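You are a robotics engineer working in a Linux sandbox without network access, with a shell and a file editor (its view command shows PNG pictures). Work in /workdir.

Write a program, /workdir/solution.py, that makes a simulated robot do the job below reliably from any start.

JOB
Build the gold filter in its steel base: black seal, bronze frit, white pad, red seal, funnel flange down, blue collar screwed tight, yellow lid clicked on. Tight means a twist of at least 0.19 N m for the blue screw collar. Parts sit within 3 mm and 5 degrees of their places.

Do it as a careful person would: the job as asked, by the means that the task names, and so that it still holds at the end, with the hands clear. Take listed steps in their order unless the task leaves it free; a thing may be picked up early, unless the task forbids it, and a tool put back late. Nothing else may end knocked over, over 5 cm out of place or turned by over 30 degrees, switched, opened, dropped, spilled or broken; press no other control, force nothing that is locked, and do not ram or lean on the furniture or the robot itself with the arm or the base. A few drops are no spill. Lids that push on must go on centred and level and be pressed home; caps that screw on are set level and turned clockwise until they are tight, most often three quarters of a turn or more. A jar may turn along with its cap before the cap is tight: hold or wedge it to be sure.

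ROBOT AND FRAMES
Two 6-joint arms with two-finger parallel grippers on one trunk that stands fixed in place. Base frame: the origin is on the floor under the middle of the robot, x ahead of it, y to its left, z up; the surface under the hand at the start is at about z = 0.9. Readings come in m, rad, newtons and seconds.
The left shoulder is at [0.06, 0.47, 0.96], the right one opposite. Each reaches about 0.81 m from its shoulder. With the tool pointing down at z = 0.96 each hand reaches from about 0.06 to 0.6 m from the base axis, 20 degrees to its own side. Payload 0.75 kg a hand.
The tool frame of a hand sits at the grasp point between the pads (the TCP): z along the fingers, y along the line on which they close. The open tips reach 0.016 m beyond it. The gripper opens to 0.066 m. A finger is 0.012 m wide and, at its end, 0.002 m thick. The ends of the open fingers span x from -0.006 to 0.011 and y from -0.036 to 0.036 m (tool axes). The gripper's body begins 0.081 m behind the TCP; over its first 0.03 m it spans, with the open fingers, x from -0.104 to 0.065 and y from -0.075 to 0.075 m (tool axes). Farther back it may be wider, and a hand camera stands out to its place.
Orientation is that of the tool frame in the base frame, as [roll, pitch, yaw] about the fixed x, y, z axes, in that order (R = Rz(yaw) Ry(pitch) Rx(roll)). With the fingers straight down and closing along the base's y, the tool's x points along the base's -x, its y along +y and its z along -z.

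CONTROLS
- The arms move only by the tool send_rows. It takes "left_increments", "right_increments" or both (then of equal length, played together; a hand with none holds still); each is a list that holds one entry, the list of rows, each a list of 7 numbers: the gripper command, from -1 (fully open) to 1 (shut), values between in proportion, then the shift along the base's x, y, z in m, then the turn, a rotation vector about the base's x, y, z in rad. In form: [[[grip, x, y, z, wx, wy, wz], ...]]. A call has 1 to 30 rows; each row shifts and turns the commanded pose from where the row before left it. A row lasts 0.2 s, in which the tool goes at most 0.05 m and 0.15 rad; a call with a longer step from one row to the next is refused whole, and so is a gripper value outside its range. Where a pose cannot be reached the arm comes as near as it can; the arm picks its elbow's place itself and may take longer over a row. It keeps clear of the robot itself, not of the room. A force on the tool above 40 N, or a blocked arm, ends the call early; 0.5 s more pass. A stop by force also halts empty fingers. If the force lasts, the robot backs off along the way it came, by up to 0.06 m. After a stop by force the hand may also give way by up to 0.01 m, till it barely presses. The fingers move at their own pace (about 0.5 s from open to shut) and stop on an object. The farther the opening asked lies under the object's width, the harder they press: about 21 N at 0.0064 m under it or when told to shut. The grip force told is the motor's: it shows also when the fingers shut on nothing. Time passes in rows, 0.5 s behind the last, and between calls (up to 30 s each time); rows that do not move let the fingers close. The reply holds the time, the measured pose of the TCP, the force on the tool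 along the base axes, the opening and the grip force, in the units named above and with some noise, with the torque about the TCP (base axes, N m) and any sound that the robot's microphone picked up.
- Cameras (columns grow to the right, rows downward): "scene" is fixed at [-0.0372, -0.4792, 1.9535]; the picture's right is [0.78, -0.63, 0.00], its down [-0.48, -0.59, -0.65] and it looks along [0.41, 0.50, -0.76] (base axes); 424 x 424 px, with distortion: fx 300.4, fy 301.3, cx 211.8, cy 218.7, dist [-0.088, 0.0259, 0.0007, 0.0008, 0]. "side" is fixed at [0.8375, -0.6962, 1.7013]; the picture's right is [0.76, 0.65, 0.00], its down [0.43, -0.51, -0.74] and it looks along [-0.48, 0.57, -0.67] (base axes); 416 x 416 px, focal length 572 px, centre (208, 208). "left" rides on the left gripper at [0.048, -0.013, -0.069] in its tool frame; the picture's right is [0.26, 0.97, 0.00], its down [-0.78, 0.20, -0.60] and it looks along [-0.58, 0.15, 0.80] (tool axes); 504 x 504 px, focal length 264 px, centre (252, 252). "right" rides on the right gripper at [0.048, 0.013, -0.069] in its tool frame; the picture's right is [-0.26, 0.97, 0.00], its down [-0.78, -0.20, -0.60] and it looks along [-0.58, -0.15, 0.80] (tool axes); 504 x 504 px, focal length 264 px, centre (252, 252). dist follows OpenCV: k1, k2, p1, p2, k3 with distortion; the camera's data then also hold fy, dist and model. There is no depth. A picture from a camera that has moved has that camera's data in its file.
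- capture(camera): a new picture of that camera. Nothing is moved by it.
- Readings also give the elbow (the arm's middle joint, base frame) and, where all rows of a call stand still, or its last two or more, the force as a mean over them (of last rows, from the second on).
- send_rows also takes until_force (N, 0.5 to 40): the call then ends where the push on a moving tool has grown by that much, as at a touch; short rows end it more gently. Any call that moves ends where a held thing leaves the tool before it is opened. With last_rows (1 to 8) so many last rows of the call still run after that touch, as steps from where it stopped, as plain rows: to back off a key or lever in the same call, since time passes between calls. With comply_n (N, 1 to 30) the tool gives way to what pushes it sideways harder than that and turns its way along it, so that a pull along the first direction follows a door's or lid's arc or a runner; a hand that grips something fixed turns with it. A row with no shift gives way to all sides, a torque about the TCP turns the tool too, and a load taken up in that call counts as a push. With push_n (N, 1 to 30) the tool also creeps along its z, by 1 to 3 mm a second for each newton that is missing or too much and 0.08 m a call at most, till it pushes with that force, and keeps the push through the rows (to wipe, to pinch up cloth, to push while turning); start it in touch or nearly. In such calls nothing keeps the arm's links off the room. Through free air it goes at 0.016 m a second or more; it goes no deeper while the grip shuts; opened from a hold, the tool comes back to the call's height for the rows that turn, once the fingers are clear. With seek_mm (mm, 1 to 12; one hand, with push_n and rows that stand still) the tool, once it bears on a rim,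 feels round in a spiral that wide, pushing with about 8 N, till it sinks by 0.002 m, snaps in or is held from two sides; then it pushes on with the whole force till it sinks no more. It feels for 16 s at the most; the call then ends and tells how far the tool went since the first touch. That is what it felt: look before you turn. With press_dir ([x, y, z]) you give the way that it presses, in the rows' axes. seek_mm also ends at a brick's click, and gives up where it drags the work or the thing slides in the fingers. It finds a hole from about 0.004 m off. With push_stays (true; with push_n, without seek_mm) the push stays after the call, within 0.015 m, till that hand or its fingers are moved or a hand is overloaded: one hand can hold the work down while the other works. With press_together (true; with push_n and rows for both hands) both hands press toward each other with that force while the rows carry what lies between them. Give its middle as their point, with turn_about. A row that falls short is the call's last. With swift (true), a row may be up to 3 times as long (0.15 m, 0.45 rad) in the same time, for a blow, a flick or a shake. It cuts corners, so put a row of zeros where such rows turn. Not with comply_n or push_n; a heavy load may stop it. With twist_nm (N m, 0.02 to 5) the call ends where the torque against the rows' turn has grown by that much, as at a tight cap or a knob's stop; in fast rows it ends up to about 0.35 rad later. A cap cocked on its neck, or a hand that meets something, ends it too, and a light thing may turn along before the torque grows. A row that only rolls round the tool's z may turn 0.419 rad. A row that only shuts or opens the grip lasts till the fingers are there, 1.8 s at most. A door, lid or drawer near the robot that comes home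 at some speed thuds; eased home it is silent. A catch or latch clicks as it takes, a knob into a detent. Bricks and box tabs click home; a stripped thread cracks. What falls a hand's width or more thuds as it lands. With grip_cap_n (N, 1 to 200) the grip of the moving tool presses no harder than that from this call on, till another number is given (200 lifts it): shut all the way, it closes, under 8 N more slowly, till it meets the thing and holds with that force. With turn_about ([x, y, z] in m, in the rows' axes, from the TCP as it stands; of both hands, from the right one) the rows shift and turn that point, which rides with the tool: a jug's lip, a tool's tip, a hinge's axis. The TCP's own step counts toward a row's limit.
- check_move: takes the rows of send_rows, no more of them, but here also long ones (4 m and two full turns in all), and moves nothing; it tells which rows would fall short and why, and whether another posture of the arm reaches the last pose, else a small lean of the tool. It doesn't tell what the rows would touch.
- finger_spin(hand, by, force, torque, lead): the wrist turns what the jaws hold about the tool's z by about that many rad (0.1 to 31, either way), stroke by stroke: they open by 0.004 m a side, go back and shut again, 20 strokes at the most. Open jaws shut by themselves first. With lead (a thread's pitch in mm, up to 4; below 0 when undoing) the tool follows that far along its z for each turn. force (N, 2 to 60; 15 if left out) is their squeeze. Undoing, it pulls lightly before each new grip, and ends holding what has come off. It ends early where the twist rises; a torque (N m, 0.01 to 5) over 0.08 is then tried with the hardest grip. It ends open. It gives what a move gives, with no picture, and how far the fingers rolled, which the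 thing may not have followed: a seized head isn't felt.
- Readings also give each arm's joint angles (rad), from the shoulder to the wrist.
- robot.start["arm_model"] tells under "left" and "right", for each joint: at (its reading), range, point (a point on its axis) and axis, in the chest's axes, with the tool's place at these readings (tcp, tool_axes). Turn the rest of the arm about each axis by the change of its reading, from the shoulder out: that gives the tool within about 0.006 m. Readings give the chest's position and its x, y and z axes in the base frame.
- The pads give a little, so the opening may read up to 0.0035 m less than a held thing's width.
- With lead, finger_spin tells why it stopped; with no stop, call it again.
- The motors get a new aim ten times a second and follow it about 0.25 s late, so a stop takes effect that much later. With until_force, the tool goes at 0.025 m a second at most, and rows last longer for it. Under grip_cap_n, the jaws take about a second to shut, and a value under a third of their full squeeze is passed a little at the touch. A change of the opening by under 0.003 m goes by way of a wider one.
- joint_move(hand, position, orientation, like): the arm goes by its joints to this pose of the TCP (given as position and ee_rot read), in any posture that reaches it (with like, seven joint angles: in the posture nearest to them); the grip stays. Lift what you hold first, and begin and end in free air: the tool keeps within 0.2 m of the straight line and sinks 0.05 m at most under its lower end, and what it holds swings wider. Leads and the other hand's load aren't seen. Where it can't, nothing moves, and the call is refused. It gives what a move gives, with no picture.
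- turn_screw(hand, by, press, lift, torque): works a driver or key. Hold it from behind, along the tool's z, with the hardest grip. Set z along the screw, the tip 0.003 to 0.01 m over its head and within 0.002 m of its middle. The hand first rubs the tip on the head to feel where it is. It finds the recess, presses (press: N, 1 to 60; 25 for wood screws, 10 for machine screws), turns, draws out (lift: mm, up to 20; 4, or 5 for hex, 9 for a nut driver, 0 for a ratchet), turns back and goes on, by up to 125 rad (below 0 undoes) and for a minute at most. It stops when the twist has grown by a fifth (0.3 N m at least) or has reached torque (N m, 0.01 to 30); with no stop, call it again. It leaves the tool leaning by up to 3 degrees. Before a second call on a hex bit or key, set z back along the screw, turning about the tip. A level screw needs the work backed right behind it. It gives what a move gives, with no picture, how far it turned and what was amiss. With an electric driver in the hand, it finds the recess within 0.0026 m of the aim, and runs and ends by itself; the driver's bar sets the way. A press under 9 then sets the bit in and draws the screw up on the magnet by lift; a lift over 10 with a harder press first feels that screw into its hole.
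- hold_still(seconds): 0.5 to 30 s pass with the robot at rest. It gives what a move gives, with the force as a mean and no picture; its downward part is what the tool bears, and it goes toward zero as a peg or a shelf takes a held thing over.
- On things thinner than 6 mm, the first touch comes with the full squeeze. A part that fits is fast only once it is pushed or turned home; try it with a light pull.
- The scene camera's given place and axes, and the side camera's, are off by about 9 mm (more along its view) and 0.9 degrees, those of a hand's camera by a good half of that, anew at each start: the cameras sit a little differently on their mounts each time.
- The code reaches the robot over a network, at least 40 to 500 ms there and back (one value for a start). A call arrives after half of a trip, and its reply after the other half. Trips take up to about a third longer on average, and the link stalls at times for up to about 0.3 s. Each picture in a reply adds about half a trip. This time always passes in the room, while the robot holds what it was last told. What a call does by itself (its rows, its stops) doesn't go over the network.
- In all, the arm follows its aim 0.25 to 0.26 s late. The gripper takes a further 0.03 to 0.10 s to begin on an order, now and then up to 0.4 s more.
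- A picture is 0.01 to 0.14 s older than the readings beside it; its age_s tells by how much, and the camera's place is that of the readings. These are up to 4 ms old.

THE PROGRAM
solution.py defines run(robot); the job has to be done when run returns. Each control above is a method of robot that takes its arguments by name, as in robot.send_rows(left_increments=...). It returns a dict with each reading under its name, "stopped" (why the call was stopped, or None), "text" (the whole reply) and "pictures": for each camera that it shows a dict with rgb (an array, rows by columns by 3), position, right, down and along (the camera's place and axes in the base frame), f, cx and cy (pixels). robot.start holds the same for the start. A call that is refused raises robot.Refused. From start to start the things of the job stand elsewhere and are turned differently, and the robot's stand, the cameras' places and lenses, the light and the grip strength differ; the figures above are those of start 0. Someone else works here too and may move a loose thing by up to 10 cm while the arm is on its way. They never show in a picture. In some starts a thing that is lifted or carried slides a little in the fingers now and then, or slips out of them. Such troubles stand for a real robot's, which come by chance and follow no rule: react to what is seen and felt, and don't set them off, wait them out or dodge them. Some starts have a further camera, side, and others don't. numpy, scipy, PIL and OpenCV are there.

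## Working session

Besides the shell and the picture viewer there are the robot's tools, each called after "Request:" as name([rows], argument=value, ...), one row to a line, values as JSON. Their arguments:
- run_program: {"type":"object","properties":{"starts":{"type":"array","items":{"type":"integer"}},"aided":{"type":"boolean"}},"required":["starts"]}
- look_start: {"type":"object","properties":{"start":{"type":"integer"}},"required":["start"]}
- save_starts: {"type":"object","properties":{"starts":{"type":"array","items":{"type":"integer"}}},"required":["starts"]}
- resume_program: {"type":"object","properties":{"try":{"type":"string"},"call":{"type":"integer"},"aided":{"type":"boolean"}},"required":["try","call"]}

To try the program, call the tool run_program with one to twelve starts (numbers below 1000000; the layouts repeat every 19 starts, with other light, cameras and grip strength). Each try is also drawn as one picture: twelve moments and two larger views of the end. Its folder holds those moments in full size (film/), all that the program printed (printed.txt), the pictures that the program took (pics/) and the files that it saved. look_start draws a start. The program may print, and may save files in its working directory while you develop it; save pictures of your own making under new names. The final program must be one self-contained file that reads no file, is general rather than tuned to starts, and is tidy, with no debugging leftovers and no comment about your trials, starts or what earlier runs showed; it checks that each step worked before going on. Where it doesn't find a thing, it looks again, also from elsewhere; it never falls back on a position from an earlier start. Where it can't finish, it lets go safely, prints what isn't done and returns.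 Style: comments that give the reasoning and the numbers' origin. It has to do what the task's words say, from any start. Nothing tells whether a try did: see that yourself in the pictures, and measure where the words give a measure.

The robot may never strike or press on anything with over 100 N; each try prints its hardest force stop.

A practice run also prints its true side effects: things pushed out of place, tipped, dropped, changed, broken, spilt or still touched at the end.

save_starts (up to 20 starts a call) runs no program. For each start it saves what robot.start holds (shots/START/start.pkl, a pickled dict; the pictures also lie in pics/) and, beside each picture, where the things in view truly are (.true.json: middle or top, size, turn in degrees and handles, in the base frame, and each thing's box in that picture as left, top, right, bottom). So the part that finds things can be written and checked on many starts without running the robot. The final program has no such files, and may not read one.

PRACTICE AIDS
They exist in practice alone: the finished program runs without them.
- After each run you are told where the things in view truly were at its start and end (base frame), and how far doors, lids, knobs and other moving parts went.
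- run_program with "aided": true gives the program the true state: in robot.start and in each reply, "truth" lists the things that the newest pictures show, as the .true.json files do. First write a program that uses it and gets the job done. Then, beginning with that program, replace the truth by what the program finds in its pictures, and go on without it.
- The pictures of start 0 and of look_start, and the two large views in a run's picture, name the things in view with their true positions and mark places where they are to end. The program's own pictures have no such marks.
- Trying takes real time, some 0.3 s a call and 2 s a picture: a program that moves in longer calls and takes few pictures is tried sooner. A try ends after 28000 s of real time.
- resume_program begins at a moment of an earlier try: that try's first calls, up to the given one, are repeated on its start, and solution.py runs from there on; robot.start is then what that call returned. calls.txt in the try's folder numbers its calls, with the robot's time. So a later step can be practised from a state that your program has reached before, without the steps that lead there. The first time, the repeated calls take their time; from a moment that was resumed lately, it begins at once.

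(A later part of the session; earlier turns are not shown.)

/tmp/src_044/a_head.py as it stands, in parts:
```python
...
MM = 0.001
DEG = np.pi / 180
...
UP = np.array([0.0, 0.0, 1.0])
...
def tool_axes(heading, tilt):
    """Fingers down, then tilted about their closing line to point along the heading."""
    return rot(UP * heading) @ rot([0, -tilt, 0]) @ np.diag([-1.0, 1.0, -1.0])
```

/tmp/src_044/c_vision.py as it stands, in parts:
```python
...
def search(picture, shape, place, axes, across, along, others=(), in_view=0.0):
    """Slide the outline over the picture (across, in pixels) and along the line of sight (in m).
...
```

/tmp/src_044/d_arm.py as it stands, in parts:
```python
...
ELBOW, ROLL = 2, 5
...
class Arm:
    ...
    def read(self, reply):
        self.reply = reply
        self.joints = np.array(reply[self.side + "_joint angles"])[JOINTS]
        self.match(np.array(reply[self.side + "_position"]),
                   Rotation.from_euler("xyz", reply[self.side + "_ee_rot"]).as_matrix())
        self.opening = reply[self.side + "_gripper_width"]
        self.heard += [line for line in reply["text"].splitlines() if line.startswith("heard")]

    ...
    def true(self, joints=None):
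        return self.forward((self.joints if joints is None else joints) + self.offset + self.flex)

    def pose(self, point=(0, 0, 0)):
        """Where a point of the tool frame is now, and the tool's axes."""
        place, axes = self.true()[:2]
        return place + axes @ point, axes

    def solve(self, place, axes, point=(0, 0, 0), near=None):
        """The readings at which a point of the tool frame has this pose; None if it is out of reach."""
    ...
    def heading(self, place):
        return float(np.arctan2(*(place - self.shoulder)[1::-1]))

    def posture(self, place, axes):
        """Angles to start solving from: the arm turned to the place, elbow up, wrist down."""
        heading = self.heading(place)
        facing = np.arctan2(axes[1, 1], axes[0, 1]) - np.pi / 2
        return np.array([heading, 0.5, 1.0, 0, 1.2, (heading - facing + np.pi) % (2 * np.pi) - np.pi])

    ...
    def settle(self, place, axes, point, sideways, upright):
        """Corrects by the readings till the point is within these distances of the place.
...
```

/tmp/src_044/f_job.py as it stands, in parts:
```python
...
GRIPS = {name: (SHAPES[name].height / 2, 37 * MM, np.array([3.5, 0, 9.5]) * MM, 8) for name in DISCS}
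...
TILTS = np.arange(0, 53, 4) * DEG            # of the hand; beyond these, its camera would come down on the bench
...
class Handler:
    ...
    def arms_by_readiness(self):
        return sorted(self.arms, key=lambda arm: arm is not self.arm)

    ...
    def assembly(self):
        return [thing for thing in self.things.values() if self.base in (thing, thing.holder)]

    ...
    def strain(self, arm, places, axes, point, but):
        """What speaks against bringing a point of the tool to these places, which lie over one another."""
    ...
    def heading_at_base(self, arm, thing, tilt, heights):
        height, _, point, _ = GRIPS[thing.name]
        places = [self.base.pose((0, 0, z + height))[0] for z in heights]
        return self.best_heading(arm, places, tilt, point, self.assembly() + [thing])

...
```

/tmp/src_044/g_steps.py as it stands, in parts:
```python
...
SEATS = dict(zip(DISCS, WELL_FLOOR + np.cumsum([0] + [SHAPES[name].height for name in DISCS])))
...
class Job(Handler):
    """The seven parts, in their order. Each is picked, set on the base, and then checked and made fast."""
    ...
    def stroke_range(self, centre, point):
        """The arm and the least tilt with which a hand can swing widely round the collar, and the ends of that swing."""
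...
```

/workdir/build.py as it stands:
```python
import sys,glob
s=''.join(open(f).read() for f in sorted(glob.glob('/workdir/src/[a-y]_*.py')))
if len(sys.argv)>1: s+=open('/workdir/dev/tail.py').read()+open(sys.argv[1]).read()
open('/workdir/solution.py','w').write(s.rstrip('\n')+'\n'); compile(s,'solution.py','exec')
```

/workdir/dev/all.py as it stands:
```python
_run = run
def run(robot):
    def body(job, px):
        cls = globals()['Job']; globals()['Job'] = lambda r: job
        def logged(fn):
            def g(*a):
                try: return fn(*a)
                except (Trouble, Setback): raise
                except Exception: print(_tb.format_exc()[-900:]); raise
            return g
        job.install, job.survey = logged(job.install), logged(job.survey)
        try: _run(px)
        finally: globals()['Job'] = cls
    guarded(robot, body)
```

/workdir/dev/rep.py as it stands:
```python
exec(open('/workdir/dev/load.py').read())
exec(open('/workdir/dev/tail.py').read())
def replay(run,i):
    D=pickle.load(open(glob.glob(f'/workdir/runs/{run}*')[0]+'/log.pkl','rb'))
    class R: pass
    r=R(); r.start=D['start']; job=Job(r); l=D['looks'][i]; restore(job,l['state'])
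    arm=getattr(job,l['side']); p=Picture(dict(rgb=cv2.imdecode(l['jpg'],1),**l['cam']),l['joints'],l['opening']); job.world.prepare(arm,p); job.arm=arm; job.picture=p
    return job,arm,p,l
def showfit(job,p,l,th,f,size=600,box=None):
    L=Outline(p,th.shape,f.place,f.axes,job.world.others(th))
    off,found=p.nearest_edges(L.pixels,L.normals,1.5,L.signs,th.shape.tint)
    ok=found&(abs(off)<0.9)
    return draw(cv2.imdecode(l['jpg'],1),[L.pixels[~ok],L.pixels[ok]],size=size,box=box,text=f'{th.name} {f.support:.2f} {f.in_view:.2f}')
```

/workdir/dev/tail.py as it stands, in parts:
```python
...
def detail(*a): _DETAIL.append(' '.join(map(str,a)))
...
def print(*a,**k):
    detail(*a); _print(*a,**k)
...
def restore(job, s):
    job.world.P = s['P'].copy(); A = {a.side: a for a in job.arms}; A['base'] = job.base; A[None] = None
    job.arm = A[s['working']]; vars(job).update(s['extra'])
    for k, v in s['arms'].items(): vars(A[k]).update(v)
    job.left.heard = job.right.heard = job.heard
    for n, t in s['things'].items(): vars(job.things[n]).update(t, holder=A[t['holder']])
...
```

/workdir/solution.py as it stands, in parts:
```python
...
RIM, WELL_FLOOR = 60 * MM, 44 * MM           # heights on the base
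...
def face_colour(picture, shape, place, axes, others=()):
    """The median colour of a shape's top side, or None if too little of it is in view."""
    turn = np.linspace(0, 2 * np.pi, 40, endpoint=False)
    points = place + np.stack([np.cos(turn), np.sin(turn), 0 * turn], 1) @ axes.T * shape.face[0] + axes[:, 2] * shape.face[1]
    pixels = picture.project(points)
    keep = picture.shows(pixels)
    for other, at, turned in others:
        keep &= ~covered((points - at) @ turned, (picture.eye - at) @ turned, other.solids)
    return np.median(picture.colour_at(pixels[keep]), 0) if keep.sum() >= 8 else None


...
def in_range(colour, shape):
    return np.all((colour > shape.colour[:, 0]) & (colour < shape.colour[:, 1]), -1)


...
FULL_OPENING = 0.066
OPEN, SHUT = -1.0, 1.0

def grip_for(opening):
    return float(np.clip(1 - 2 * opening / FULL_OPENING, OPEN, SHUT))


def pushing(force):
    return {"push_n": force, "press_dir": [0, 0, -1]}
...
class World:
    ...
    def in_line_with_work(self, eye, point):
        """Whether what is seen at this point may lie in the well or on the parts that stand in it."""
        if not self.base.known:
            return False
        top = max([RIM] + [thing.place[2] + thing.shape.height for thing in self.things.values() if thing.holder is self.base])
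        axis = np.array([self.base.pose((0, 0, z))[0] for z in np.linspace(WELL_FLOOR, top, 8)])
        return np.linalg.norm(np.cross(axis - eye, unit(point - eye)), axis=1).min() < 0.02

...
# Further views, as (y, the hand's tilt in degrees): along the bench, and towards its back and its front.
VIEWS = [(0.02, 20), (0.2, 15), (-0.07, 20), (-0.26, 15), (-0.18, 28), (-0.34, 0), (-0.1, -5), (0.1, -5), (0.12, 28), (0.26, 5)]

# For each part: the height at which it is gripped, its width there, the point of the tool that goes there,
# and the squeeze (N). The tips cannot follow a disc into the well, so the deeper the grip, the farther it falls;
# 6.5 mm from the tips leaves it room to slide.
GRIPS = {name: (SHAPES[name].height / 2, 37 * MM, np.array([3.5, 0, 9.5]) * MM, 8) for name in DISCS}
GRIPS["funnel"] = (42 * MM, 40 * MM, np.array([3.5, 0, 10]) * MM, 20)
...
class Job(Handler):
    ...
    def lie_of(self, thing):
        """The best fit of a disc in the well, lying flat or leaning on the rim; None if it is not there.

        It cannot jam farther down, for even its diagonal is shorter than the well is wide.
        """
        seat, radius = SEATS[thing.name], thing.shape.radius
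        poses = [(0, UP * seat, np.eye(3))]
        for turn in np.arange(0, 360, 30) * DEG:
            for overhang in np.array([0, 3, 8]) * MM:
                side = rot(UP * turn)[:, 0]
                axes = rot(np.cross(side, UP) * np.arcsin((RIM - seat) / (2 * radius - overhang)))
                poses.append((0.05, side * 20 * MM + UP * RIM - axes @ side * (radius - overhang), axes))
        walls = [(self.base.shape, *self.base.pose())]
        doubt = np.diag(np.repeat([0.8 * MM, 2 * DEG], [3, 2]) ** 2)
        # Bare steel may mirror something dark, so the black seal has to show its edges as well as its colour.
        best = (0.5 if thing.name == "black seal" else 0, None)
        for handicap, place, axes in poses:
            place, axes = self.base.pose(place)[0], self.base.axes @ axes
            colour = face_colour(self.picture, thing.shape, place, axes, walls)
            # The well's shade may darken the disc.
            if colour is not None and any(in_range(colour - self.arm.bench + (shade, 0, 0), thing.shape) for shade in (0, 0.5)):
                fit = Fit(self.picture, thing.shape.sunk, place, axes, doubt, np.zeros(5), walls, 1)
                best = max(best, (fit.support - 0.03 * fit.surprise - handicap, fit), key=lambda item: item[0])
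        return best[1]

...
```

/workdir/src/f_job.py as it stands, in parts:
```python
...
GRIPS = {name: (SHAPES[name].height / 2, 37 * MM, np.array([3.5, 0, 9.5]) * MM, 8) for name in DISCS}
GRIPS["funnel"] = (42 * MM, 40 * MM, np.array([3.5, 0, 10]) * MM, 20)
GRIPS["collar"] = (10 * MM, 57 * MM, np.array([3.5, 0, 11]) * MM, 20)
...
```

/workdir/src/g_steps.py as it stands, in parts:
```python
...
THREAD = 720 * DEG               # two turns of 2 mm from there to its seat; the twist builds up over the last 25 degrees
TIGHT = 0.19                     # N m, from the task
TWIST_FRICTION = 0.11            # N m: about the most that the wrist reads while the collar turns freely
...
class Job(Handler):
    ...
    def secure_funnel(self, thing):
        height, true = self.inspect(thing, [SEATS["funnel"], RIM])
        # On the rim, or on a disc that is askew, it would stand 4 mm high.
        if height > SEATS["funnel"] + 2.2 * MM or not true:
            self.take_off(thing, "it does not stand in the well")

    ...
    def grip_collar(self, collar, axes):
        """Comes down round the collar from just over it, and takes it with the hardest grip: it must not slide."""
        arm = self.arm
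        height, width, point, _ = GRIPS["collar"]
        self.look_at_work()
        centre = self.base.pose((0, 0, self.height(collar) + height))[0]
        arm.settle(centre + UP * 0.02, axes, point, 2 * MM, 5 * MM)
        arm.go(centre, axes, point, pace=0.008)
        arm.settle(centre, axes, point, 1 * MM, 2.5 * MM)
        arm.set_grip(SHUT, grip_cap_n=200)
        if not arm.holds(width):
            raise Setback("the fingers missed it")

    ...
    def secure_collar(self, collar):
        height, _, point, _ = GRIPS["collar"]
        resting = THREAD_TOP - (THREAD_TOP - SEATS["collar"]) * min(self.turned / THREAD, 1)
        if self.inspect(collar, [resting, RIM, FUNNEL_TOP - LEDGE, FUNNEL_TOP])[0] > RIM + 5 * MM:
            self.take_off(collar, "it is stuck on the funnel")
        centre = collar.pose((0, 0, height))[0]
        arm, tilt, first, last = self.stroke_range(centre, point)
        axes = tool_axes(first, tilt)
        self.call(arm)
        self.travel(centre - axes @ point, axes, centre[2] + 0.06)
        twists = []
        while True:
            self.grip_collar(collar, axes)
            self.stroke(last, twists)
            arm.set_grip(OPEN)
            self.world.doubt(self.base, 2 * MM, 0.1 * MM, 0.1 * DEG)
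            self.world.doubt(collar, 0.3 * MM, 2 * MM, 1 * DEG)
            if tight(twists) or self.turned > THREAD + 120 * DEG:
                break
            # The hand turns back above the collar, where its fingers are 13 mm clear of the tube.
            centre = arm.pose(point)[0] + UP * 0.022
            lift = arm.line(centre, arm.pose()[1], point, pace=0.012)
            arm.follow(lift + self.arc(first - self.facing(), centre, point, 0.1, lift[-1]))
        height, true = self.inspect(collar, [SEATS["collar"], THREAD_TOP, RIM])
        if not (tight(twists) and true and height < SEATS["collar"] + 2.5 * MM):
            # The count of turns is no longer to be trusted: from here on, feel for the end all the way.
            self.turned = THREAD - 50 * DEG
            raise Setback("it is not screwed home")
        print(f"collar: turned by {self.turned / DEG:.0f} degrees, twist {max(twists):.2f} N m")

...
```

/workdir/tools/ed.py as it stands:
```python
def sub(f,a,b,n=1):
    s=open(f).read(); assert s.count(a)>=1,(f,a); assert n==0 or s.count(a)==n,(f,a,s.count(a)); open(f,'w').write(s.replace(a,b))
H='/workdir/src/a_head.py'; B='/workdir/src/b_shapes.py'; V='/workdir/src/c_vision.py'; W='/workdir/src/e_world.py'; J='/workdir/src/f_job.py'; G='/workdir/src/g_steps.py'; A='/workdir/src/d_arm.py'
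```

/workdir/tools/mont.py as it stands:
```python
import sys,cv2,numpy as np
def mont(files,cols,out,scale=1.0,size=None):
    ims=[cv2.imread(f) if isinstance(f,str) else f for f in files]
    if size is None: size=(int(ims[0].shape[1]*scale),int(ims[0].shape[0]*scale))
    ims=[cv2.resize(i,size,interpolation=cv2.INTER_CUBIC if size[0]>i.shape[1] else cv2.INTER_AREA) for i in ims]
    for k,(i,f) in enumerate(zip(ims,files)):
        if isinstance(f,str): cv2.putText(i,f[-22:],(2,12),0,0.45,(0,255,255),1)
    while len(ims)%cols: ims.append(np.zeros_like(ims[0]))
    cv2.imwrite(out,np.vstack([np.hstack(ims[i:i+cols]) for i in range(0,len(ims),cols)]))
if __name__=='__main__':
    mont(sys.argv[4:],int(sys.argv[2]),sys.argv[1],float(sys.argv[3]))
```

```bash
cd /workdir && cat dev/load.py | head -20; cat > /tmp/t1.py <<'E'
exec(open('/workdir/dev/rep.py').read())
import sys
for run in sys.argv[1:]:
    ck=pickle.load(open(glob.glob(f'/workdir/runs/{run}*')[0]+'/marks.pkl','rb'))
    if 'secure collar' not in ck: continue
    class R: pass
    r=R(); r.start=ck['start']; job=Job(r); restore(job,ck['secure collar']['state'])
    collar=job.things['collar']; height,_,point,_=GRIPS['collar']; centre=collar.pose((0,0,height))[0]
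    arm,tilt,first,last=job.stroke_range(centre,point)
    out=[]
    for h in (first,(first+last)/2,last):
        for up in (0,0.022):
            ax=tool_axes(h,tilt); j=arm.solve(centre+UP*up,ax,point,arm.posture(centre,ax))
            out.append(None if j is None else (round(j[ELBOW],2),round(np.minimum(j-arm.limits[:,0],arm.limits[:,1]-j)[[0,1,3,4,5]].min(),2)))
    print(run,centre.round(3),arm.side,round(tilt/DEG),round((first-last)/DEG),[o and (float(o[0]),float(o[1])) for o in out])
print(arm.limits)
E
python /tmp/t1.py 045_start102 045_start100 045_start103 036_start49 041_start81 041_start82 041_start84 041_start85 041_start86 041_start87 041_start88 040_start75 040_start76
```

```text
import sys,glob,pickle,json,time
sys.path[:0]=['/workdir/dev','/workdir/tools']
for _f in sorted(glob.glob('/workdir/src/[a-y]_*.py')): exec(compile(open(_f).read(),_f,'exec'))
from mont import mont
np.set_printoptions(precision=4,suppress=True,linewidth=200)
def rpy(a): return Rotation.from_euler('xyz',a).as_matrix()
def draw(rgb,pts,box=None,size=500,mask=None,text=''):
    pts=[p for p in pts if len(p)]
    if box is None:
        allp=np.vstack(pts); lo=allp.min(0)-10; hi=allp.max(0)+10; w=max(hi-lo); c=(lo+hi)/2
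    else: c=np.array(box[:2]); w=box[2]
    k=size/w; M=np.array([[k,0,size/2-k*c[0]],[0,k,size/2-k*c[1]]])
    im=np.ascontiguousarray(rgb[:,:,::-1]).astype(np.uint8)
    if mask is not None: im[mask==0,1]=im[mask==0,1]//2+40
    im=cv2.warpAffine(im,M,(size,size),flags=cv2.INTER_CUBIC)
    C=[(0,0,255),(0,255,0),(255,0,255),(255,255,0),(0,255,255),(255,0,0),(0,128,255),(255,255,255)]
    for j,p in enumerate(pts):
        for u in p: cv2.circle(im,tuple((np.round((u*k+M[:,2])*8)).astype(int).tolist()),8,C[j%len(C)],-1,cv2.LINE_AA,3)
    cv2.putText(im,text,(3,14),0,.45,(0,0,0),3); cv2.putText(im,text,(3,14),0,.45,(0,255,255),1)
    return im
045_start102 [ 0.446 -0.061  0.964] right 4 90 [(0.59, 0.41), (0.4, 0.35), (0.64, 0.44), (0.49, 0.4), (0.59, 0.41), (0.4, 0.35)]
045_start100 [ 0.321 -0.195  0.964] right 0 90 [(1.73, 0.85), (1.67, 0.78), (1.72, 0.85), (1.67, 0.78), (1.73, 0.85), (1.67, 0.78)]
045_start103 [ 0.378 -0.025  0.964] right 0 90 [(0.67, 0.45), (0.52, 0.37), (0.65, 0.44), (0.5, 0.36), (0.67, 0.45), (0.52, 0.37)]
036_start49 [ 0.418 -0.023  0.964] right 8 90 [(0.6, 0.41), (0.42, 0.35), (0.71, 0.47), (0.59, 0.44), (0.6, 0.41), (0.42, 0.35)]
041_start81 [ 0.321 -0.194  0.964] right 0 90 [(1.73, 0.85), (1.67, 0.78), (1.72, 0.85), (1.67, 0.78), (1.73, 0.85), (1.67, 0.78)]
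041_start82 [0.416 0.018 0.964] left 8 70 [(0.6, 0.41), (0.42, 0.36), (0.67, 0.45), (0.53, 0.41), (0.6, 0.41), (0.42, 0.36)]
041_start84 [ 0.378 -0.024  0.964] right 0 90 [(0.65, 0.44), (0.51, 0.36), (0.64, 0.44), (0.49, 0.35), (0.65, 0.44), (0.51, 0.36)]
041_start85 [ 0.495 -0.003  0.964] right 28 70 [(0.59, 0.37), (0.42, 0.32), (0.83, 0.5), (0.75, 0.49), (0.59, 0.37), (0.42, 0.32)]
041_start86 [ 0.337 -0.084  0.964] right 0 90 [(1.25, 0.7), (1.19, 0.63), (1.24, 0.7), (1.18, 0.63), (1.25, 0.7), (1.19, 0.63)]
041_start87 [ 0.419 -0.021  0.964] right 8 90 [(0.57, 0.4), (0.35, 0.32), (0.69, 0.46), (0.55, 0.43), (0.57, 0.4), (0.35, 0.32)]
041_start88 [ 0.339 -0.083  0.964] right 0 90 [(1.24, 0.76), (1.18, 0.69), (1.24, 0.76), (1.17, 0.69), (1.24, 0.76), (1.18, 0.69)]
040_start75 [0.312 0.041 0.964] left 0 60 [(1.1, 0.7), (1.03, 0.63), (1.09, 0.7), (1.02, 0.62), (1.1, 0.7), (1.03, 0.63)]
040_start76 [ 0.484 -0.175  0.964] right 0 90 [(0.95, 0.58), (0.87, 0.51), (0.94, 0.58), (0.86, 0.5), (0.95, 0.58), (0.87, 0.5)]
[[-3.054  3.054]
 [-1.815  1.222]
 [ 0.035  3.107]
 [-3.054  3.054]
 [-1.833  2.199]
 [-3.054  3.054]]
```

```bash
cd /workdir && cat > /tmp/t2.py <<'E'
exec(open('/workdir/dev/rep.py').read())
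ck=pickle.load(open(glob.glob('/workdir/runs/045_start102*')[0]+'/marks.pkl','rb'))
class R: pass
r=R(); r.start=ck['start']; job=Job(r); restore(job,ck['secure collar']['state'])
for t in job.things.values():
    if t.holder is None and t is not job.base: t.known=False
job.post=None
point=GRIPS['collar'][2]
def rng(places,halves):
    for tilt in TILTS:
        for arm in job.arms:
            m=arm.heading(places[0])
            for half in np.array(halves)*DEG:
                if all(np.isfinite(job.strain(arm,places,tool_axes(m+e,tilt),point,job.assembly())) for e in (half,-half)): return round(tilt/DEG),round(half/DEG)
for x in (0.42,0.45,0.48,0.5,0.52,0.54,0.56,0.58,0.6):
    job.base.place=np.array([x,0,0.9]); c=job.base.place+UP*0.064
    lid=[round(t/DEG) for t in TILTS if any(job.heading_at_base(a,job.things['lid'],t,(0.108,0.136))[1] is not None for a in job.arms)][:1]
    print(x,rng([c],[45,40,35,30]),rng([c,c+UP*0.022],[45,40,35,30]),rng([c,c+UP*0.022],[20]),'lid',lid)
E
python /tmp/t2.py; grep -h "steel filter base middle" -o runs/*/printed.txt | head -1; python - <<'E'
import glob,json
P=set()
for f in glob.glob('/workdir/shots/*/pics/*scene*.true.json')+glob.glob('/workdir/shots/*/*scene*.true.json'):
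    d=json.load(open(f)); d=d if isinstance(d,list) else d.get('things',d)
    for t in d:
        if t['name']=='steel filter base': P.add(tuple(round(x,2) for x in t['centre'][:2]))
print(sorted(P))
E
```

```text
0.42 (12, 30) (16, 35) (16, 20) lid [20]
0.45 (20, 40) (20, 30) (20, 20) lid [28]
0.48 (24, 30) (28, 35) (24, 20) lid [32]
0.5 (28, 30) (32, 35) (28, 20) lid [36]
0.52 (32, 30) (36, 35) (32, 20) lid [36]
0.54 (40, 35) (40, 30) (36, 20) lid [40]
0.56 (44, 35) (44, 30) (40, 20) lid [44]
0.58 (48, 30) (52, 35) (44, 20) lid [48]
0.6 (52, 30) None (52, 20) lid [52]
[(0.32, -0.19), (0.33, 0.04), (0.34, -0.08), (0.35, -0.08), (0.36, -0.03), (0.36, -0.02), (0.38, -0.1), (0.39, -0.08), (0.39, 0.02), (0.42, 0.02), (0.43, -0.02), (0.44, -0.07), (0.45, -0.1), (0.47, -0.05), (0.48, -0.16), (0.48, 0.01), (0.5, -0.08)]
```

```bash
cd /workdir && python - <<'E'
import glob,re
for d in sorted(glob.glob('runs/0*/detail.txt')):
    if int(d[5:8])<39: continue
    L=open(d).read().split('\n'); S=[l for l in L if l.startswith('STROKE')]
    if not S: continue
    tw=eval(S[-1].split(' ',2)[2]); i=L.index(S[-1])
    b=[re.search(r'yaw (\S+)',l)[1] for l in L if re.search(r'L\d+ \w base .*yaw',l)]
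    bi=[re.search(r'yaw (\S+)',l)[1] for l in L[:i] if re.search(r'L\d+ \w base .*yaw',l)]
    ba=[re.search(r'yaw (\S+)',l)[1] for l in L[i:] if re.search(r'L\d+ \w base .*yaw',l)]
    print(d[5:-11],S[-1].split()[1],tw[-7:],'base turn',bi and ba and float(ba[0])-float(bi[-1]))
E
```

```text
039_start67 719 [0.04, 0.15, 0.16, 0.26, 0.31, 0.39, 0.44] base turn -1.0
039_start68 721 [0.04, 0.08, 0.08, 0.35, 0.09, 0.05, 0.57] base turn -2.0
039_start69 743 [0.14, 0.17, 0.28, 0.01, 0.35, 0.34, 0.64] base turn -3.0
039_start70 720 [0.05, 0.17, 0.24, 0.29, 0.42, 0.4, 0.78] base turn -4.0
039_start71 720 [0.07, 0.15, 0.21, 0.26, 0.37, 0.44, 0.34] base turn 0.0
039_start72 737 [0.06, 0.15, 0.18, 0.03, 0.3, 0.38, 0.65] base turn -2.0
039_start73 741 [0.09, 0.16, 0.21, 0.22, 0.04, 0.33, 0.6] base turn -4.0
039_start74 738 [0.06, 0.13, 0.18, 0.27, 0.33, 0.35, 0.45] base turn 0.0
040_start70 731 [0.17, 0.06, 0.08, 0.39, 0.33, 0.17, 0.51] base turn 0.0
040_start71 730 [0.07, 0.08, 0.37, 0.4, 0.07, 0.04, 0.55] base turn 0.0
040_start75 724 [0.1, 0.16, 0.23, 0.29, 0.36, 0.35, 0.6] base turn -2.0
040_start76 720 [0.06, 0.07, 0.24, 0.08, 0.06, 0.37, 0.56] base turn -1.0
040_start77 735 [0.08, 0.34, 0.25, 0.36, 0.02, 0.24, 0.65] base turn -2.0
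040_start78 724 [0.03, 0.09, 0.28, 0.35, 0.05, 0.28, 0.58] base turn -4.0
040_start79 725 [0.06, 0.17, 0.27, 0.05, 0.09, 0.63, 0.64] base turn -6.0
040_start80 715 [0.09, 0.1, 0.1, 0.1, 0.42, 0.09, 0.59] base turn -3.0
041_start81 719 [0.03, 0.1, 0.06, 0.26, 0.35, 0.13, 0.6] base turn 0.0
041_start82 739 [0.06, 0.09, 0.18, 0.22, 0.32, 0.34, 0.32] base turn 0.0
041_start83 738 [0.05, 0.13, 0.16, 0.29, 0.32, 0.39, 0.46] base turn 0.0
041_start84 744 [0.1, 0.15, 0.04, 0.25, 0.34, 0.37, 0.66] base turn -2.0
041_start85 728 [0.01, 0.09, 0.22, 0.23, 0.28, 0.38, 0.56] base turn -1.0
041_start86 725 [0.04, 0.06, 0.29, 0.36, 0.04, 0.49, 0.46] base turn -1.0
041_start87 723 [0.03, 0.15, 0.2, 0.27, 0.36, 0.4, 0.54] base turn 0.0
041_start88 717 [0.02, 0.19, 0.28, 0.08, 0.36, 0.49, 0.53] base turn -2.0
045_start100 745 [0.13, 0.02, 0.08, 0.34, 0.36, 0.05, 0.37] base turn 0.0
045_start102 733 [0.08, 0.08, 0.17, 0.05, 0.08, 0.39, 0.51] base turn -1.0
045_start103 720 [0.06, 0.17, 0.19, 0.28, 0.38, 0.38, 0.31] base turn -1.0
045_start107 716 [0.05, 0.09, 0.0, 0.21, 0.31, 0.39, 0.32] base turn 0.0
```

```bash
cd /workdir && python - <<'E'
exec(open('/workdir/tools/ed.py').read())
sub(J,'GRIPS["funnel"] = (42 * MM,','GRIPS["funnel"] = (32 * MM,')
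sub(G,'''        # On the rim, or on a disc that is askew, it would stand 4 mm high.
        if height > SEATS["funnel"] + 2.2 * MM or not true:''','''        # On the rim, or on a disc that is askew, it would stand 4 mm high; glare on the base can add 2 mm.
        if height > SEATS["funnel"] + 2.7 * MM or not true:''')
sub(G,'''TIGHT = 0.19 ''','''OVER_COLLAR = 22 * MM * UP       # from the grip on the collar to where the open fingers are free of it
TIGHT = 0.19 ''')
sub(G,'''        for tilt in TILTS:
            for arm in self.arms_by_readiness():
                middle = arm.heading(centre)
                for half in np.array([45, 40, 35, 30]) * DEG:
                    if all(np.isfinite(self.strain(arm, [centre], tool_axes(middle + end, tilt), point, self.assembly()))''','''        places = [centre, centre + OVER_COLLAR]
        for tilt in TILTS:
            for arm in self.arms_by_readiness():
                middle = arm.heading(centre)
                for half in np.array([45, 40, 35, 30]) * DEG:
                    if all(np.isfinite(self.strain(arm, places, tool_axes(middle + end, tilt), point, self.assembly()))''')
sub(G,'arm.settle(centre + UP * 0.02, axes, point, 2 * MM, 5 * MM)','arm.settle(centre + OVER_COLLAR, axes, point, 2 * MM, 5 * MM)')
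sub(G,'centre = arm.pose(point)[0] + UP * 0.022','centre = arm.pose(point)[0] + OVER_COLLAR')
E
python build.py dev/all.py && echo ok
```

```text
ok
```

Request:
run_program(starts=[103,104,102,71,47,110], aided=true)

```text
start 103: the program ran to its end; ended at 670 s after 421 calls; force stops 0; side effects: none; picture: runs/046_start103/film.png
truly, at the start (base frame, m): steel filter base middle [0.359, -0.029, 0.93], turned 107.0 degrees; black seal middle [0.346, 0.1, 0.916], turned -84.0 degrees; bronze frit middle [0.418, 0.108, 0.917], turned -84.0 degrees; white filter pad middle [0.339, 0.172, 0.916], turned -84.0 degrees; red seal middle [0.41, 0.179, 0.916], turned -84.0 degrees; clear filter funnel middle [0.323, -0.151, 0.93], turned -70.0 degrees; blue screw collar middle [0.497, -0.009, 0.91], turned -102.0 degrees; yellow funnel lid middle [0.36, -0.275, 0.906], turned -141.0 degrees; disc rest middle [0.378, 0.14, 0.907], turned -84.0 degrees; hood light switch middle [0.509, 0.3, 1.3], turned to 14.0 degrees (shut -14.0, open 14.0); waste bottle cap middle [0.715, 0.065, 1.064], turned -90.0 degrees
truly, at the end (base frame, m): steel filter base middle [0.357, -0.033, 0.93], turned 102.0 degrees; bronze frit middle [0.367, -0.031, 0.949], turned -105.0 degrees; white filter pad middle [0.367, -0.03, 0.952], turned -111.0 degrees; red seal middle [0.367, -0.03, 0.955], turned -110.0 degrees; clear filter funnel middle [0.367, -0.03, 0.986], turned -66.0 degrees; blue screw collar middle [0.367, -0.031, 0.96], turned -117.0 degrees; yellow funnel lid middle [0.367, -0.03, 1.014], turned -118.0 degrees; hood light switch middle [0.509, 0.3, 1.3], turned to 14.0 degrees (shut -14.0, open 14.0); disc rest middle [0.379,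 0.14, 0.907], turned -84.0 degrees
truly, parts that move: hood light switch turns from -14 (shut) to 14 (open) degrees: 14 at the start, 14 to 14 on the way, 14 at the end; left waste cupboard door turns from 0 (shut) to 108 (open) degrees: 0 at the start, 0 to 0 on the way, 0 at the end; right waste cupboard door turns from 0 (shut) to 108 (open) degrees: 0 at the start, 0 to 0 on the way, 0 at the end
funnel: it is not where it was; trying again
collar: turned by 719 degrees, twist 0.52 N m
cpu 25

start 104: the program ran to its end; ended at 649 s after 404 calls; force stops 0; side effects: none; picture: runs/046_start104/film.png
truly, at the start (base frame, m): steel filter base middle [0.477, 0.005, 0.93], turned 67.0 degrees; black seal middle [0.34, 0.201, 0.916], turned -117.0 degrees; bronze frit middle [0.404, 0.169, 0.917], turned -117.0 degrees; white filter pad middle [0.372, 0.266, 0.916], turned -117.0 degrees; red seal middle [0.436, 0.233, 0.916], turned -117.0 degrees; clear filter funnel middle [0.347, 0.076, 0.93], turned -80.0 degrees; blue screw collar middle [0.505, -0.125, 0.91], turned 103.0 degrees; yellow funnel lid middle [0.373, -0.154, 0.906], turned -64.0 degrees; disc rest middle [0.388, 0.217, 0.907], turned -117.0 degrees; hood light switch middle [0.509, 0.35, 1.3], turned to 14.0 degrees (shut -14.0, open 14.0); waste bottle cap middle [0.715, 0.115, 1.064], turned -90.0 degrees
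truly, at the end (base frame, m): steel filter base middle [0.477, 0.004, 0.93], turned 66.0 degrees; white filter pad middle [0.488, 0.0, 0.952], turned -134.0 degrees; red seal middle [0.488, 0.0, 0.955], turned -134.0 degrees; clear filter funnel middle [0.488, 0.0, 0.986], turned -76.0 degrees; blue screw collar middle [0.487, 0.0, 0.96], turned 112.0 degrees; yellow funnel lid middle [0.488, 0.0, 1.014], turned -61.0 degrees; hood light switch middle [0.509, 0.35, 1.3], turned to 14.0 degrees (shut -14.0, open 14.0); disc rest middle [0.388, 0.217, 0.907], turned -117.0 degrees
truly, parts that move: hood light switch turns from -14 (shut) to 14 (open) degrees: 14 at the start, 14 to 14 on the way, 14 at the end; left waste cupboard door turns from 0 (shut) to 108 (open) degrees: 0 at the start, 0 to 0 on the way, 0 at the end
collar: turned by 724 degrees, twist 0.55 N m
SLID lid call 385 [-0.9  0.   0.4] 8
SLID lid call 387 [ 0.8 -0.  -1.2] 11
cpu 21

start 102: the program ran to its end; ended at 711 s after 437 calls; force stops 0; side effects: none; picture: runs/046_start102/film.png
truly, at the start (base frame, m): steel filter base middle [0.437, -0.065, 0.93], turned 113.0 degrees; black seal middle [0.388, 0.127, 0.916], turned -88.0 degrees; bronze frit middle [0.46, 0.129, 0.917], turned -88.0 degrees; white filter pad middle [0.386, 0.199, 0.916], turned -88.0 degrees; red seal middle [0.458, 0.201, 0.916], turned -88.0 degrees; clear filter funnel middle [0.546, 0.146, 0.93], turned -91.0 degrees; blue screw collar middle [0.517, -0.246, 0.91], turned 58.0 degrees; yellow funnel lid middle [0.528, 0.055, 0.906], turned 75.0 degrees; disc rest middle [0.423, 0.164, 0.907], turned -88.0 degrees
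truly, at the end (base frame, m): steel filter base middle [0.437, -0.067, 0.93], turned 112.0 degrees; white filter pad middle [0.447, -0.063, 0.952], turned -103.0 degrees; red seal middle [0.448, -0.063, 0.955], turned -109.0 degrees; clear filter funnel middle [0.448, -0.063, 0.986], turned -112.0 degrees; blue screw collar middle [0.447, -0.063, 0.96], turned 64.0 degrees; yellow funnel lid middle [0.448, -0.063, 1.014], turned 63.0 degrees; disc rest middle [0.424, 0.164, 0.907], turned -88.0 degrees
truly, parts that move: left waste cupboard door turns from 0 (shut) to 108 (open) degrees: 0 at the start, 0 to 0 on the way, 0 at the end
collar: turned by 733 degrees, twist 0.61 N m
cpu 22

start 71: the program ran to its end; ended at 547 s after 360 calls; force stops 0; side effects: none; picture: runs/046_start71/film.png
truly, at the start (base frame, m): steel filter base middle [0.377, -0.102, 0.93], turned 14.0 degrees; black seal middle [0.346, 0.041, 0.916], turned -97.0 degrees; bronze frit middle [0.418, 0.032, 0.917], turned -97.0 degrees; white filter pad middle [0.355, 0.113, 0.916], turned -97.0 degrees; red seal middle [0.427, 0.103, 0.916], turned -97.0 degrees; clear filter funnel middle [0.304, -0.321, 0.93], turned -153.0 degrees; blue screw collar middle [0.313, -0.233, 0.91], turned -104.0 degrees; yellow funnel lid middle [0.498, -0.24, 0.906], turned 41.0 degrees; disc rest middle [0.386, 0.072, 0.907], turned -97.0 degrees; hood light switch middle [0.459, 0.25, 1.3], turned to 14.0 degrees (shut -14.0, open 14.0); waste bottle cap middle [0.665, 0.015, 1.064], turned -90.0 degrees; waste bottle middle [0.665, 0.015, 0.986], turned -90.0 degrees; memory module middle [0.612, -0.345, 0.905], turned -85.0 degrees; wash bottle middle [0.676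, 0.125, 1.005], turned -30.0 degrees; intake tray middle [0.645, -0.35, 0.916], turned -86.0 degrees; short stir bar middle [0.674, -0.135, 0.908], turned -82.0 degrees
truly, at the end (base frame, m): steel filter base middle [0.381, -0.101, 0.93], turned 13.0 degrees; black seal middle [0.383, -0.112, 0.945], turned -111.0 degrees; bronze frit middle [0.384, -0.112, 0.949], turned -105.0 degrees; white filter pad middle [0.384, -0.112, 0.952], turned -114.0 degrees; red seal middle [0.383, -0.112, 0.955], turned -109.0 degrees; clear filter funnel middle [0.384, -0.112, 0.986], turned -137.0 degrees; blue screw collar middle [0.383, -0.112, 0.96], turned -92.0 degrees; yellow funnel lid middle [0.384, -0.112, 1.014], turned 61.0 degrees; hood light switch middle [0.459, 0.25, 1.3], turned to 14.0 degrees (shut -14.0, open 14.0); disc rest middle [0.386, 0.072, 0.907], turned -97.0 degrees
truly, parts that move: hood light switch turns from -14 (shut) to 14 (open) degrees: 14 at the start, 14 to 14 on the way, 14 at the end; left waste cupboard door turns from 0 (shut) to 108 (open) degrees: 0 at the start, 0 to 0 on the way, 0 at the end
collar: turned by 724 degrees, twist 0.55 N m
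cpu 21

start 47: the program ran to its end; ended at 619 s after 400 calls; force stops 0; side effects: none; picture: runs/046_start47/film.png
truly, at the start (base frame, m): steel filter base middle [0.477, 0.005, 0.93], turned 67.0 degrees; black seal middle [0.339, 0.201, 0.916], turned -117.0 degrees; bronze frit middle [0.404, 0.169, 0.917], turned -117.0 degrees; white filter pad middle [0.372, 0.266, 0.916], turned -117.0 degrees; red seal middle [0.436, 0.233, 0.916], turned -117.0 degrees; clear filter funnel middle [0.347, 0.076, 0.93], turned -80.0 degrees; blue screw collar middle [0.505, -0.125, 0.91], turned 103.0 degrees; yellow funnel lid middle [0.373, -0.154, 0.906], turned -64.0 degrees; disc rest middle [0.388, 0.217, 0.907], turned -117.0 degrees; hood light switch middle [0.509, 0.35, 1.3], turned to 14.0 degrees (shut -14.0, open 14.0)
truly, at the end (base frame, m): steel filter base middle [0.474, 0.004, 0.93], turned 61.0 degrees; white filter pad middle [0.485, -0.001, 0.952], turned -135.0 degrees; red seal middle [0.484, 0.0, 0.955], turned -138.0 degrees; clear filter funnel middle [0.484, -0.001, 0.986], turned -78.0 degrees; blue screw collar middle [0.484, -0.001, 0.96], turned 92.0 degrees; yellow funnel lid middle [0.484, -0.001, 1.014], turned -54.0 degrees; hood light switch middle [0.509, 0.35, 1.3], turned to 14.0 degrees (shut -14.0, open 14.0); disc rest middle [0.391, 0.215, 0.907], turned -117.0 degrees
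truly, parts that move: hood light switch turns from -14 (shut) to 14 (open) degrees: 14 at the start, 14 to 14 on the way, 14 at the end; left waste cupboard door turns from 0 (shut) to 108 (open) degrees: 0 at the start, 0 to 0 on the way, 0 at the end
collar: turned by 742 degrees, twist 0.50 N m
cpu 23

start 110: the program ran to its end; ended at 551 s after 346 calls; force stops 0; side effects: none; picture: runs/046_start110/film.png
truly, at the start (base frame, m): steel filter base middle [0.389, -0.08, 0.93], turned -121.0 degrees; black seal middle [0.341, 0.088, 0.916], turned -84.0 degrees; bronze frit middle [0.413, 0.096, 0.917], turned -84.0 degrees; white filter pad middle [0.333, 0.16, 0.916], turned -84.0 degrees; red seal middle [0.405, 0.168, 0.916], turned -84.0 degrees; clear filter funnel middle [0.378, -0.212, 0.93], turned 13.0 degrees; blue screw collar middle [0.521, -0.216, 0.91], turned 57.0 degrees; yellow funnel lid middle [0.499, 0.057, 0.906], turned -87.0 degrees; disc rest middle [0.373, 0.128, 0.907], turned -84.0 degrees; hood light switch middle [0.509, 0.3, 1.3], turned to 14.0 degrees (shut -14.0, open 14.0); waste bottle cap middle [0.715, 0.065, 1.064], turned -90.0 degrees
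truly, at the end (base frame, m): steel filter base middle [0.389, -0.08, 0.93], turned -123.0 degrees; black seal middle [0.381, -0.075, 0.945], turned -98.0 degrees; bronze frit middle [0.38, -0.075, 0.949], turned -103.0 degrees; white filter pad middle [0.38, -0.074, 0.952], turned -95.0 degrees; red seal middle [0.38, -0.075, 0.955], turned -105.0 degrees; clear filter funnel middle [0.38, -0.075, 0.986], turned 25.0 degrees; blue screw collar middle [0.38, -0.074, 0.96], turned 78.0 degrees; yellow funnel lid middle [0.38, -0.075, 1.014], turned -104.0 degrees; hood light switch middle [0.509, 0.3, 1.3], turned to 14.0 degrees (shut -14.0, open 14.0); disc rest middle [0.373, 0.128, 0.907], turned -84.0 degrees
truly, parts that move: hood light switch turns from -14 (shut) to 14 (open) degrees: 14 at the start, 14 to 14 on the way, 14 at the end; left waste cupboard door turns from 0 (shut) to 108 (open) degrees: 0 at the start, 0 to 0 on the way, 0 at the end
WELL red seal L41 15.0 0.84 ('TRUE', array([ 0., -2., 56.]), 9)
collar: turned by 723 degrees, twist 0.65 N m
cpu 21
```

```bash
cd /workdir; grep -B8 "funnel: it is not where" runs/046_start103/detail.txt | cut -c1-200; for s in 103 104 102 71 47 110; do echo "== $s"; grep "PLAN funnel\|LET GO funnel" runs/046_start$s/detail.txt | tr '\n' ' '; awk '/MARK .carry funnel/,/MARK .secure funnel/' runs/046_start$s/detail.txt | grep " funnel  *view" | awk '{printf "%s ", $8}'; echo; grep -B1 "MARK 'collar'" runs/046_start$s/detail.txt | head -1 | cut -c1-170; done
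```

```text
  [122] L40 l base        view 0.99 sup 0.83 surp 1.0 [-0.8 -0.3 -0.9] [-0.1  0.2]  TRUE [0.359, -0.029, 0.93] yaw 107.0 tilt 0
WELL red seal L40 1.3 0.95 ('TRUE', array([ 0., -1., 53.]), 0)
MARK 'funnel' call 122 t 181.7 {}
PLAN funnel right tilt 8 heading 50
   [123] send_rows l 16  p [0.2414, 0.3811, 1.147] F [1.6, -0.7, 2.2] Mz 0.04 w 0.066
   [124] send_rows r 12  p [0.3275, -0.1574, 1.0009] F [-1.1, -1.0, 0.4] Mz -0.04 w 0.066
  [125] L41 r funnel      view 1.00 sup 0.11 surp 2.4 [ 0.6  8.6 10.1] [ 1.6 -1.3]  TRUE [0.347, -0.207, 0.93] yaw -71.0 tilt 0
  [125] L41 r funnel      view 1.00 sup 0.27 surp 4.3 [  9.7 -28.8 -28.8] [-3.7  2.7]  TRUE [0.347, -0.207, 0.93] yaw -71.0 tilt 0
funnel: it is not where it was; trying again
== 103
PLAN funnel right tilt 8 heading 50 PLAN funnel right tilt 8 heading 42 LET GO funnel [ 1.  -0.4 57.7] 1.4 0.88 0.89 0.87 0.87 0.84 0.84 0.84 0.85 0.84 0.85 
  [158] L53 r funnel      view 1.00 sup 0.80 surp 1.4 [-0.5 -0.6  1.5] [ 0.3 -0.4] over [-0. -0. 56.] 0.0 TRUE [ 0. -1. 56.] tilt 0
== 104
PLAN funnel left tilt 32 heading -53 LET GO funnel [ 0.1  0.1 57.3] 1.2 0.80 0.80 0.85 0.85 0.80 0.78 0.77 0.77 
  [157] L50 l funnel      view 1.00 sup 0.80 surp 1.3 [-0.7  0.3  1.2] [-0.4  0.1] over [-0.  0. 56.] 0.0 TRUE [-0. -1. 56.] tilt 0
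== 102
PLAN funnel left tilt 36 heading -33 LET GO funnel [ 1.  -0.4 56.2] 1.2 0.79 0.80 0.76 0.77 0.80 0.82 0.77 0.76 0.78 0.78 0.78 0.78 
  [172] L52 l funnel      view 1.00 sup 0.72 surp 1.8 [ 1.1 -0.7  0.1] [-0.4 -0.5] over [ 0.  0. 56.] 0.0 TRUE [ 1. -0. 56.] tilt 0
== 71
PLAN funnel right tilt 0 heading 30 LET GO funnel [-0.3  0.6 57.4] 0.3 0.89 0.90 0.78 0.79 0.81 0.81 0.87 0.86 
  [181] L57 r funnel      view 1.00 sup 0.86 surp 1.4 [0.5 0.  2. ] [-0.3 -0.2] over [-0. -0. 56.] 0.0 TRUE [ 1. -0. 56.] tilt 0
== 47
PLAN funnel left tilt 32 heading -53 LET GO funnel [ 0.1 -0.5 57.4] 0.6 0.75 0.72 0.75 0.75 0.61 0.68 0.59 0.59 0.57 0.59 
  [153] L51 l funnel      view 1.00 sup 0.72 surp 1.8 [ 0.9 -1.   0.1] [-0.5 -0.5] over [-0. -0. 56.] 0.0 TRUE [ 1. -1. 56.] tilt 0
== 110
PLAN funnel right tilt 0 heading 39 LET GO funnel [ 0.2 -0.2 57.7] 1.1 0.84 0.84 0.77 0.77 0.79 0.78 0.82 0.81 
  [171] L53 r funnel      view 1.00 sup 0.80 surp 1.9 [-0.3 -1.2  1.6] [-0.6  0.1] over [ 0. -0. 56.] 0.0 TRUE [ 0. -1. 56.] tilt 0
```

```bash
cd /workdir && python build.py && python - <<'E'
import ast,re,collections
s=open('solution.py').read(); t=ast.parse(s)
words=collections.Counter(re.findall(r'[A-Za-z_]\w*',re.sub(r'#.*|"""[\s\S]*?"""','',s)))
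defs=set()
for n in ast.walk(t):
    if isinstance(n,(ast.FunctionDef,ast.ClassDef)): defs.add(n.name)
    if isinstance(n,ast.Name) and isinstance(n.ctx,ast.Store): defs.add(n.id)
    if isinstance(n,ast.Attribute) and isinstance(n.ctx,ast.Store): defs.add(n.attr)
print('once:',[d for d in defs if words[d]<2])
loads={n.attr for n in ast.walk(t) if isinstance(n,ast.Attribute) and isinstance(n.ctx,ast.Load)}
print('attr never read:',{n.attr for n in ast.walk(t) if isinstance(n,ast.Attribute) and isinstance(n.ctx,ast.Store)}-loads)
for f in ast.walk(t):
    if isinstance(f,ast.FunctionDef):
        L={n.id for n in ast.walk(f) if isinstance(n,ast.Name) and isinstance(n.ctx,ast.Load)}
        S={n.id for n in ast.walk(f) if isinstance(n,ast.Name) and isinstance(n.ctx,ast.Store)}|{a.arg for a in f.args.args}
        u=S-L-{'_','self'}
        if u: print('unused in',f.name,u)
print([(i+1,len(l)) for i,l in enumerate(s.split('\n')) if len(l)>124])
for i,l in enumerate(s.split('\n')):
    if re.search(r'\b(trial|trials|tries|run|runs|practice|truth|debug|earlier|starts?)\b',l) and ('#' in l or '"""' in l): print(i+1,l.strip()[:150])
E
```

```text
once: ['run', 'grip_for']
attr never read: set()
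[(399, 126), (939, 127), (971, 128), (1504, 128)]
344 # Tilts from which to start a fit, which finds its own way over some 8 degrees.
362 """Refines a pose on the picture's edges, from a start near it and under a prior about (place, axes).
649 """Angles to start solving from: the arm turned to the place, elbow up, wrist down."""
```

```bash
cd /workdir && python - <<'E'
exec(open('/workdir/tools/ed.py').read())
sub(A,'''def grip_for(opening):
    return float(np.clip(1 - 2 * opening / FULL_OPENING, OPEN, SHUT))


''','')
sub(V,'''    points = place + np.stack([np.cos(turn), np.sin(turn), 0 * turn], 1) @ axes.T * shape.face[0] + axes[:, 2] * shape.face[1]
''','''    radius, height = shape.face
    points = place + (radius * np.stack([np.cos(turn), np.sin(turn), 0 * turn], 1) + UP * height) @ axes.T
''')
sub(W,'''        top = max([RIM] + [thing.place[2] + thing.shape.height for thing in self.things.values() if thing.holder is self.base])
''','''        mounted = [thing for thing in self.things.values() if thing.holder is self.base]
        top = max([RIM] + [thing.place[2] + thing.shape.height for thing in mounted])
''')
sub(J,'''VIEWS = [(0.02, 20), (0.2, 15), (-0.07, 20), (-0.26, 15), (-0.18, 28), (-0.34, 0), (-0.1, -5), (0.1, -5), (0.12, 28), (0.26, 5)]
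''','''VIEWS = [(0.02, 20), (0.2, 15), (-0.07, 20), (-0.26, 15),
         (-0.18, 28), (-0.34, 0), (-0.1, -5), (0.1, -5), (0.12, 28), (0.26, 5)]
''')
sub(G,'''            if colour is not None and any(in_range(colour - self.arm.bench + (shade, 0, 0), thing.shape) for shade in (0, 0.5)):
''','''            if colour is not None and in_range(colour - self.arm.bench + [(0, 0, 0), (0.5, 0, 0)], thing.shape).any():
''')
sub(J,'''# 6.5 mm from the tips leaves it room to slide.
''','''# 6.5 mm from the tips leaves it room to slide. The funnel is held at its middle, for it topples if it falls.
''')
E
python build.py && python - <<'E'
import numpy as np
ns={}; exec(open('/workdir/solution.py').read(),ns)
rng=np.random.default_rng(0); sh=ns['SHAPES']['red seal']; f=ns['in_range']
C=rng.normal([-0.8,0.8,0.3],0.5,(2000,3))
print(all(f(c+[(0,0,0),(0.5,0,0)],sh).any()==any(f(c+(s,0,0),sh) for s in (0,0.5)) for c in C), max(len(l) for l in open('/workdir/solution.py')))
E
cp -r src /tmp/src_047; md5sum solution.py
```

```text
True 125
446fc404624ffd810bbb3ccbd00091ac  solution.py
```

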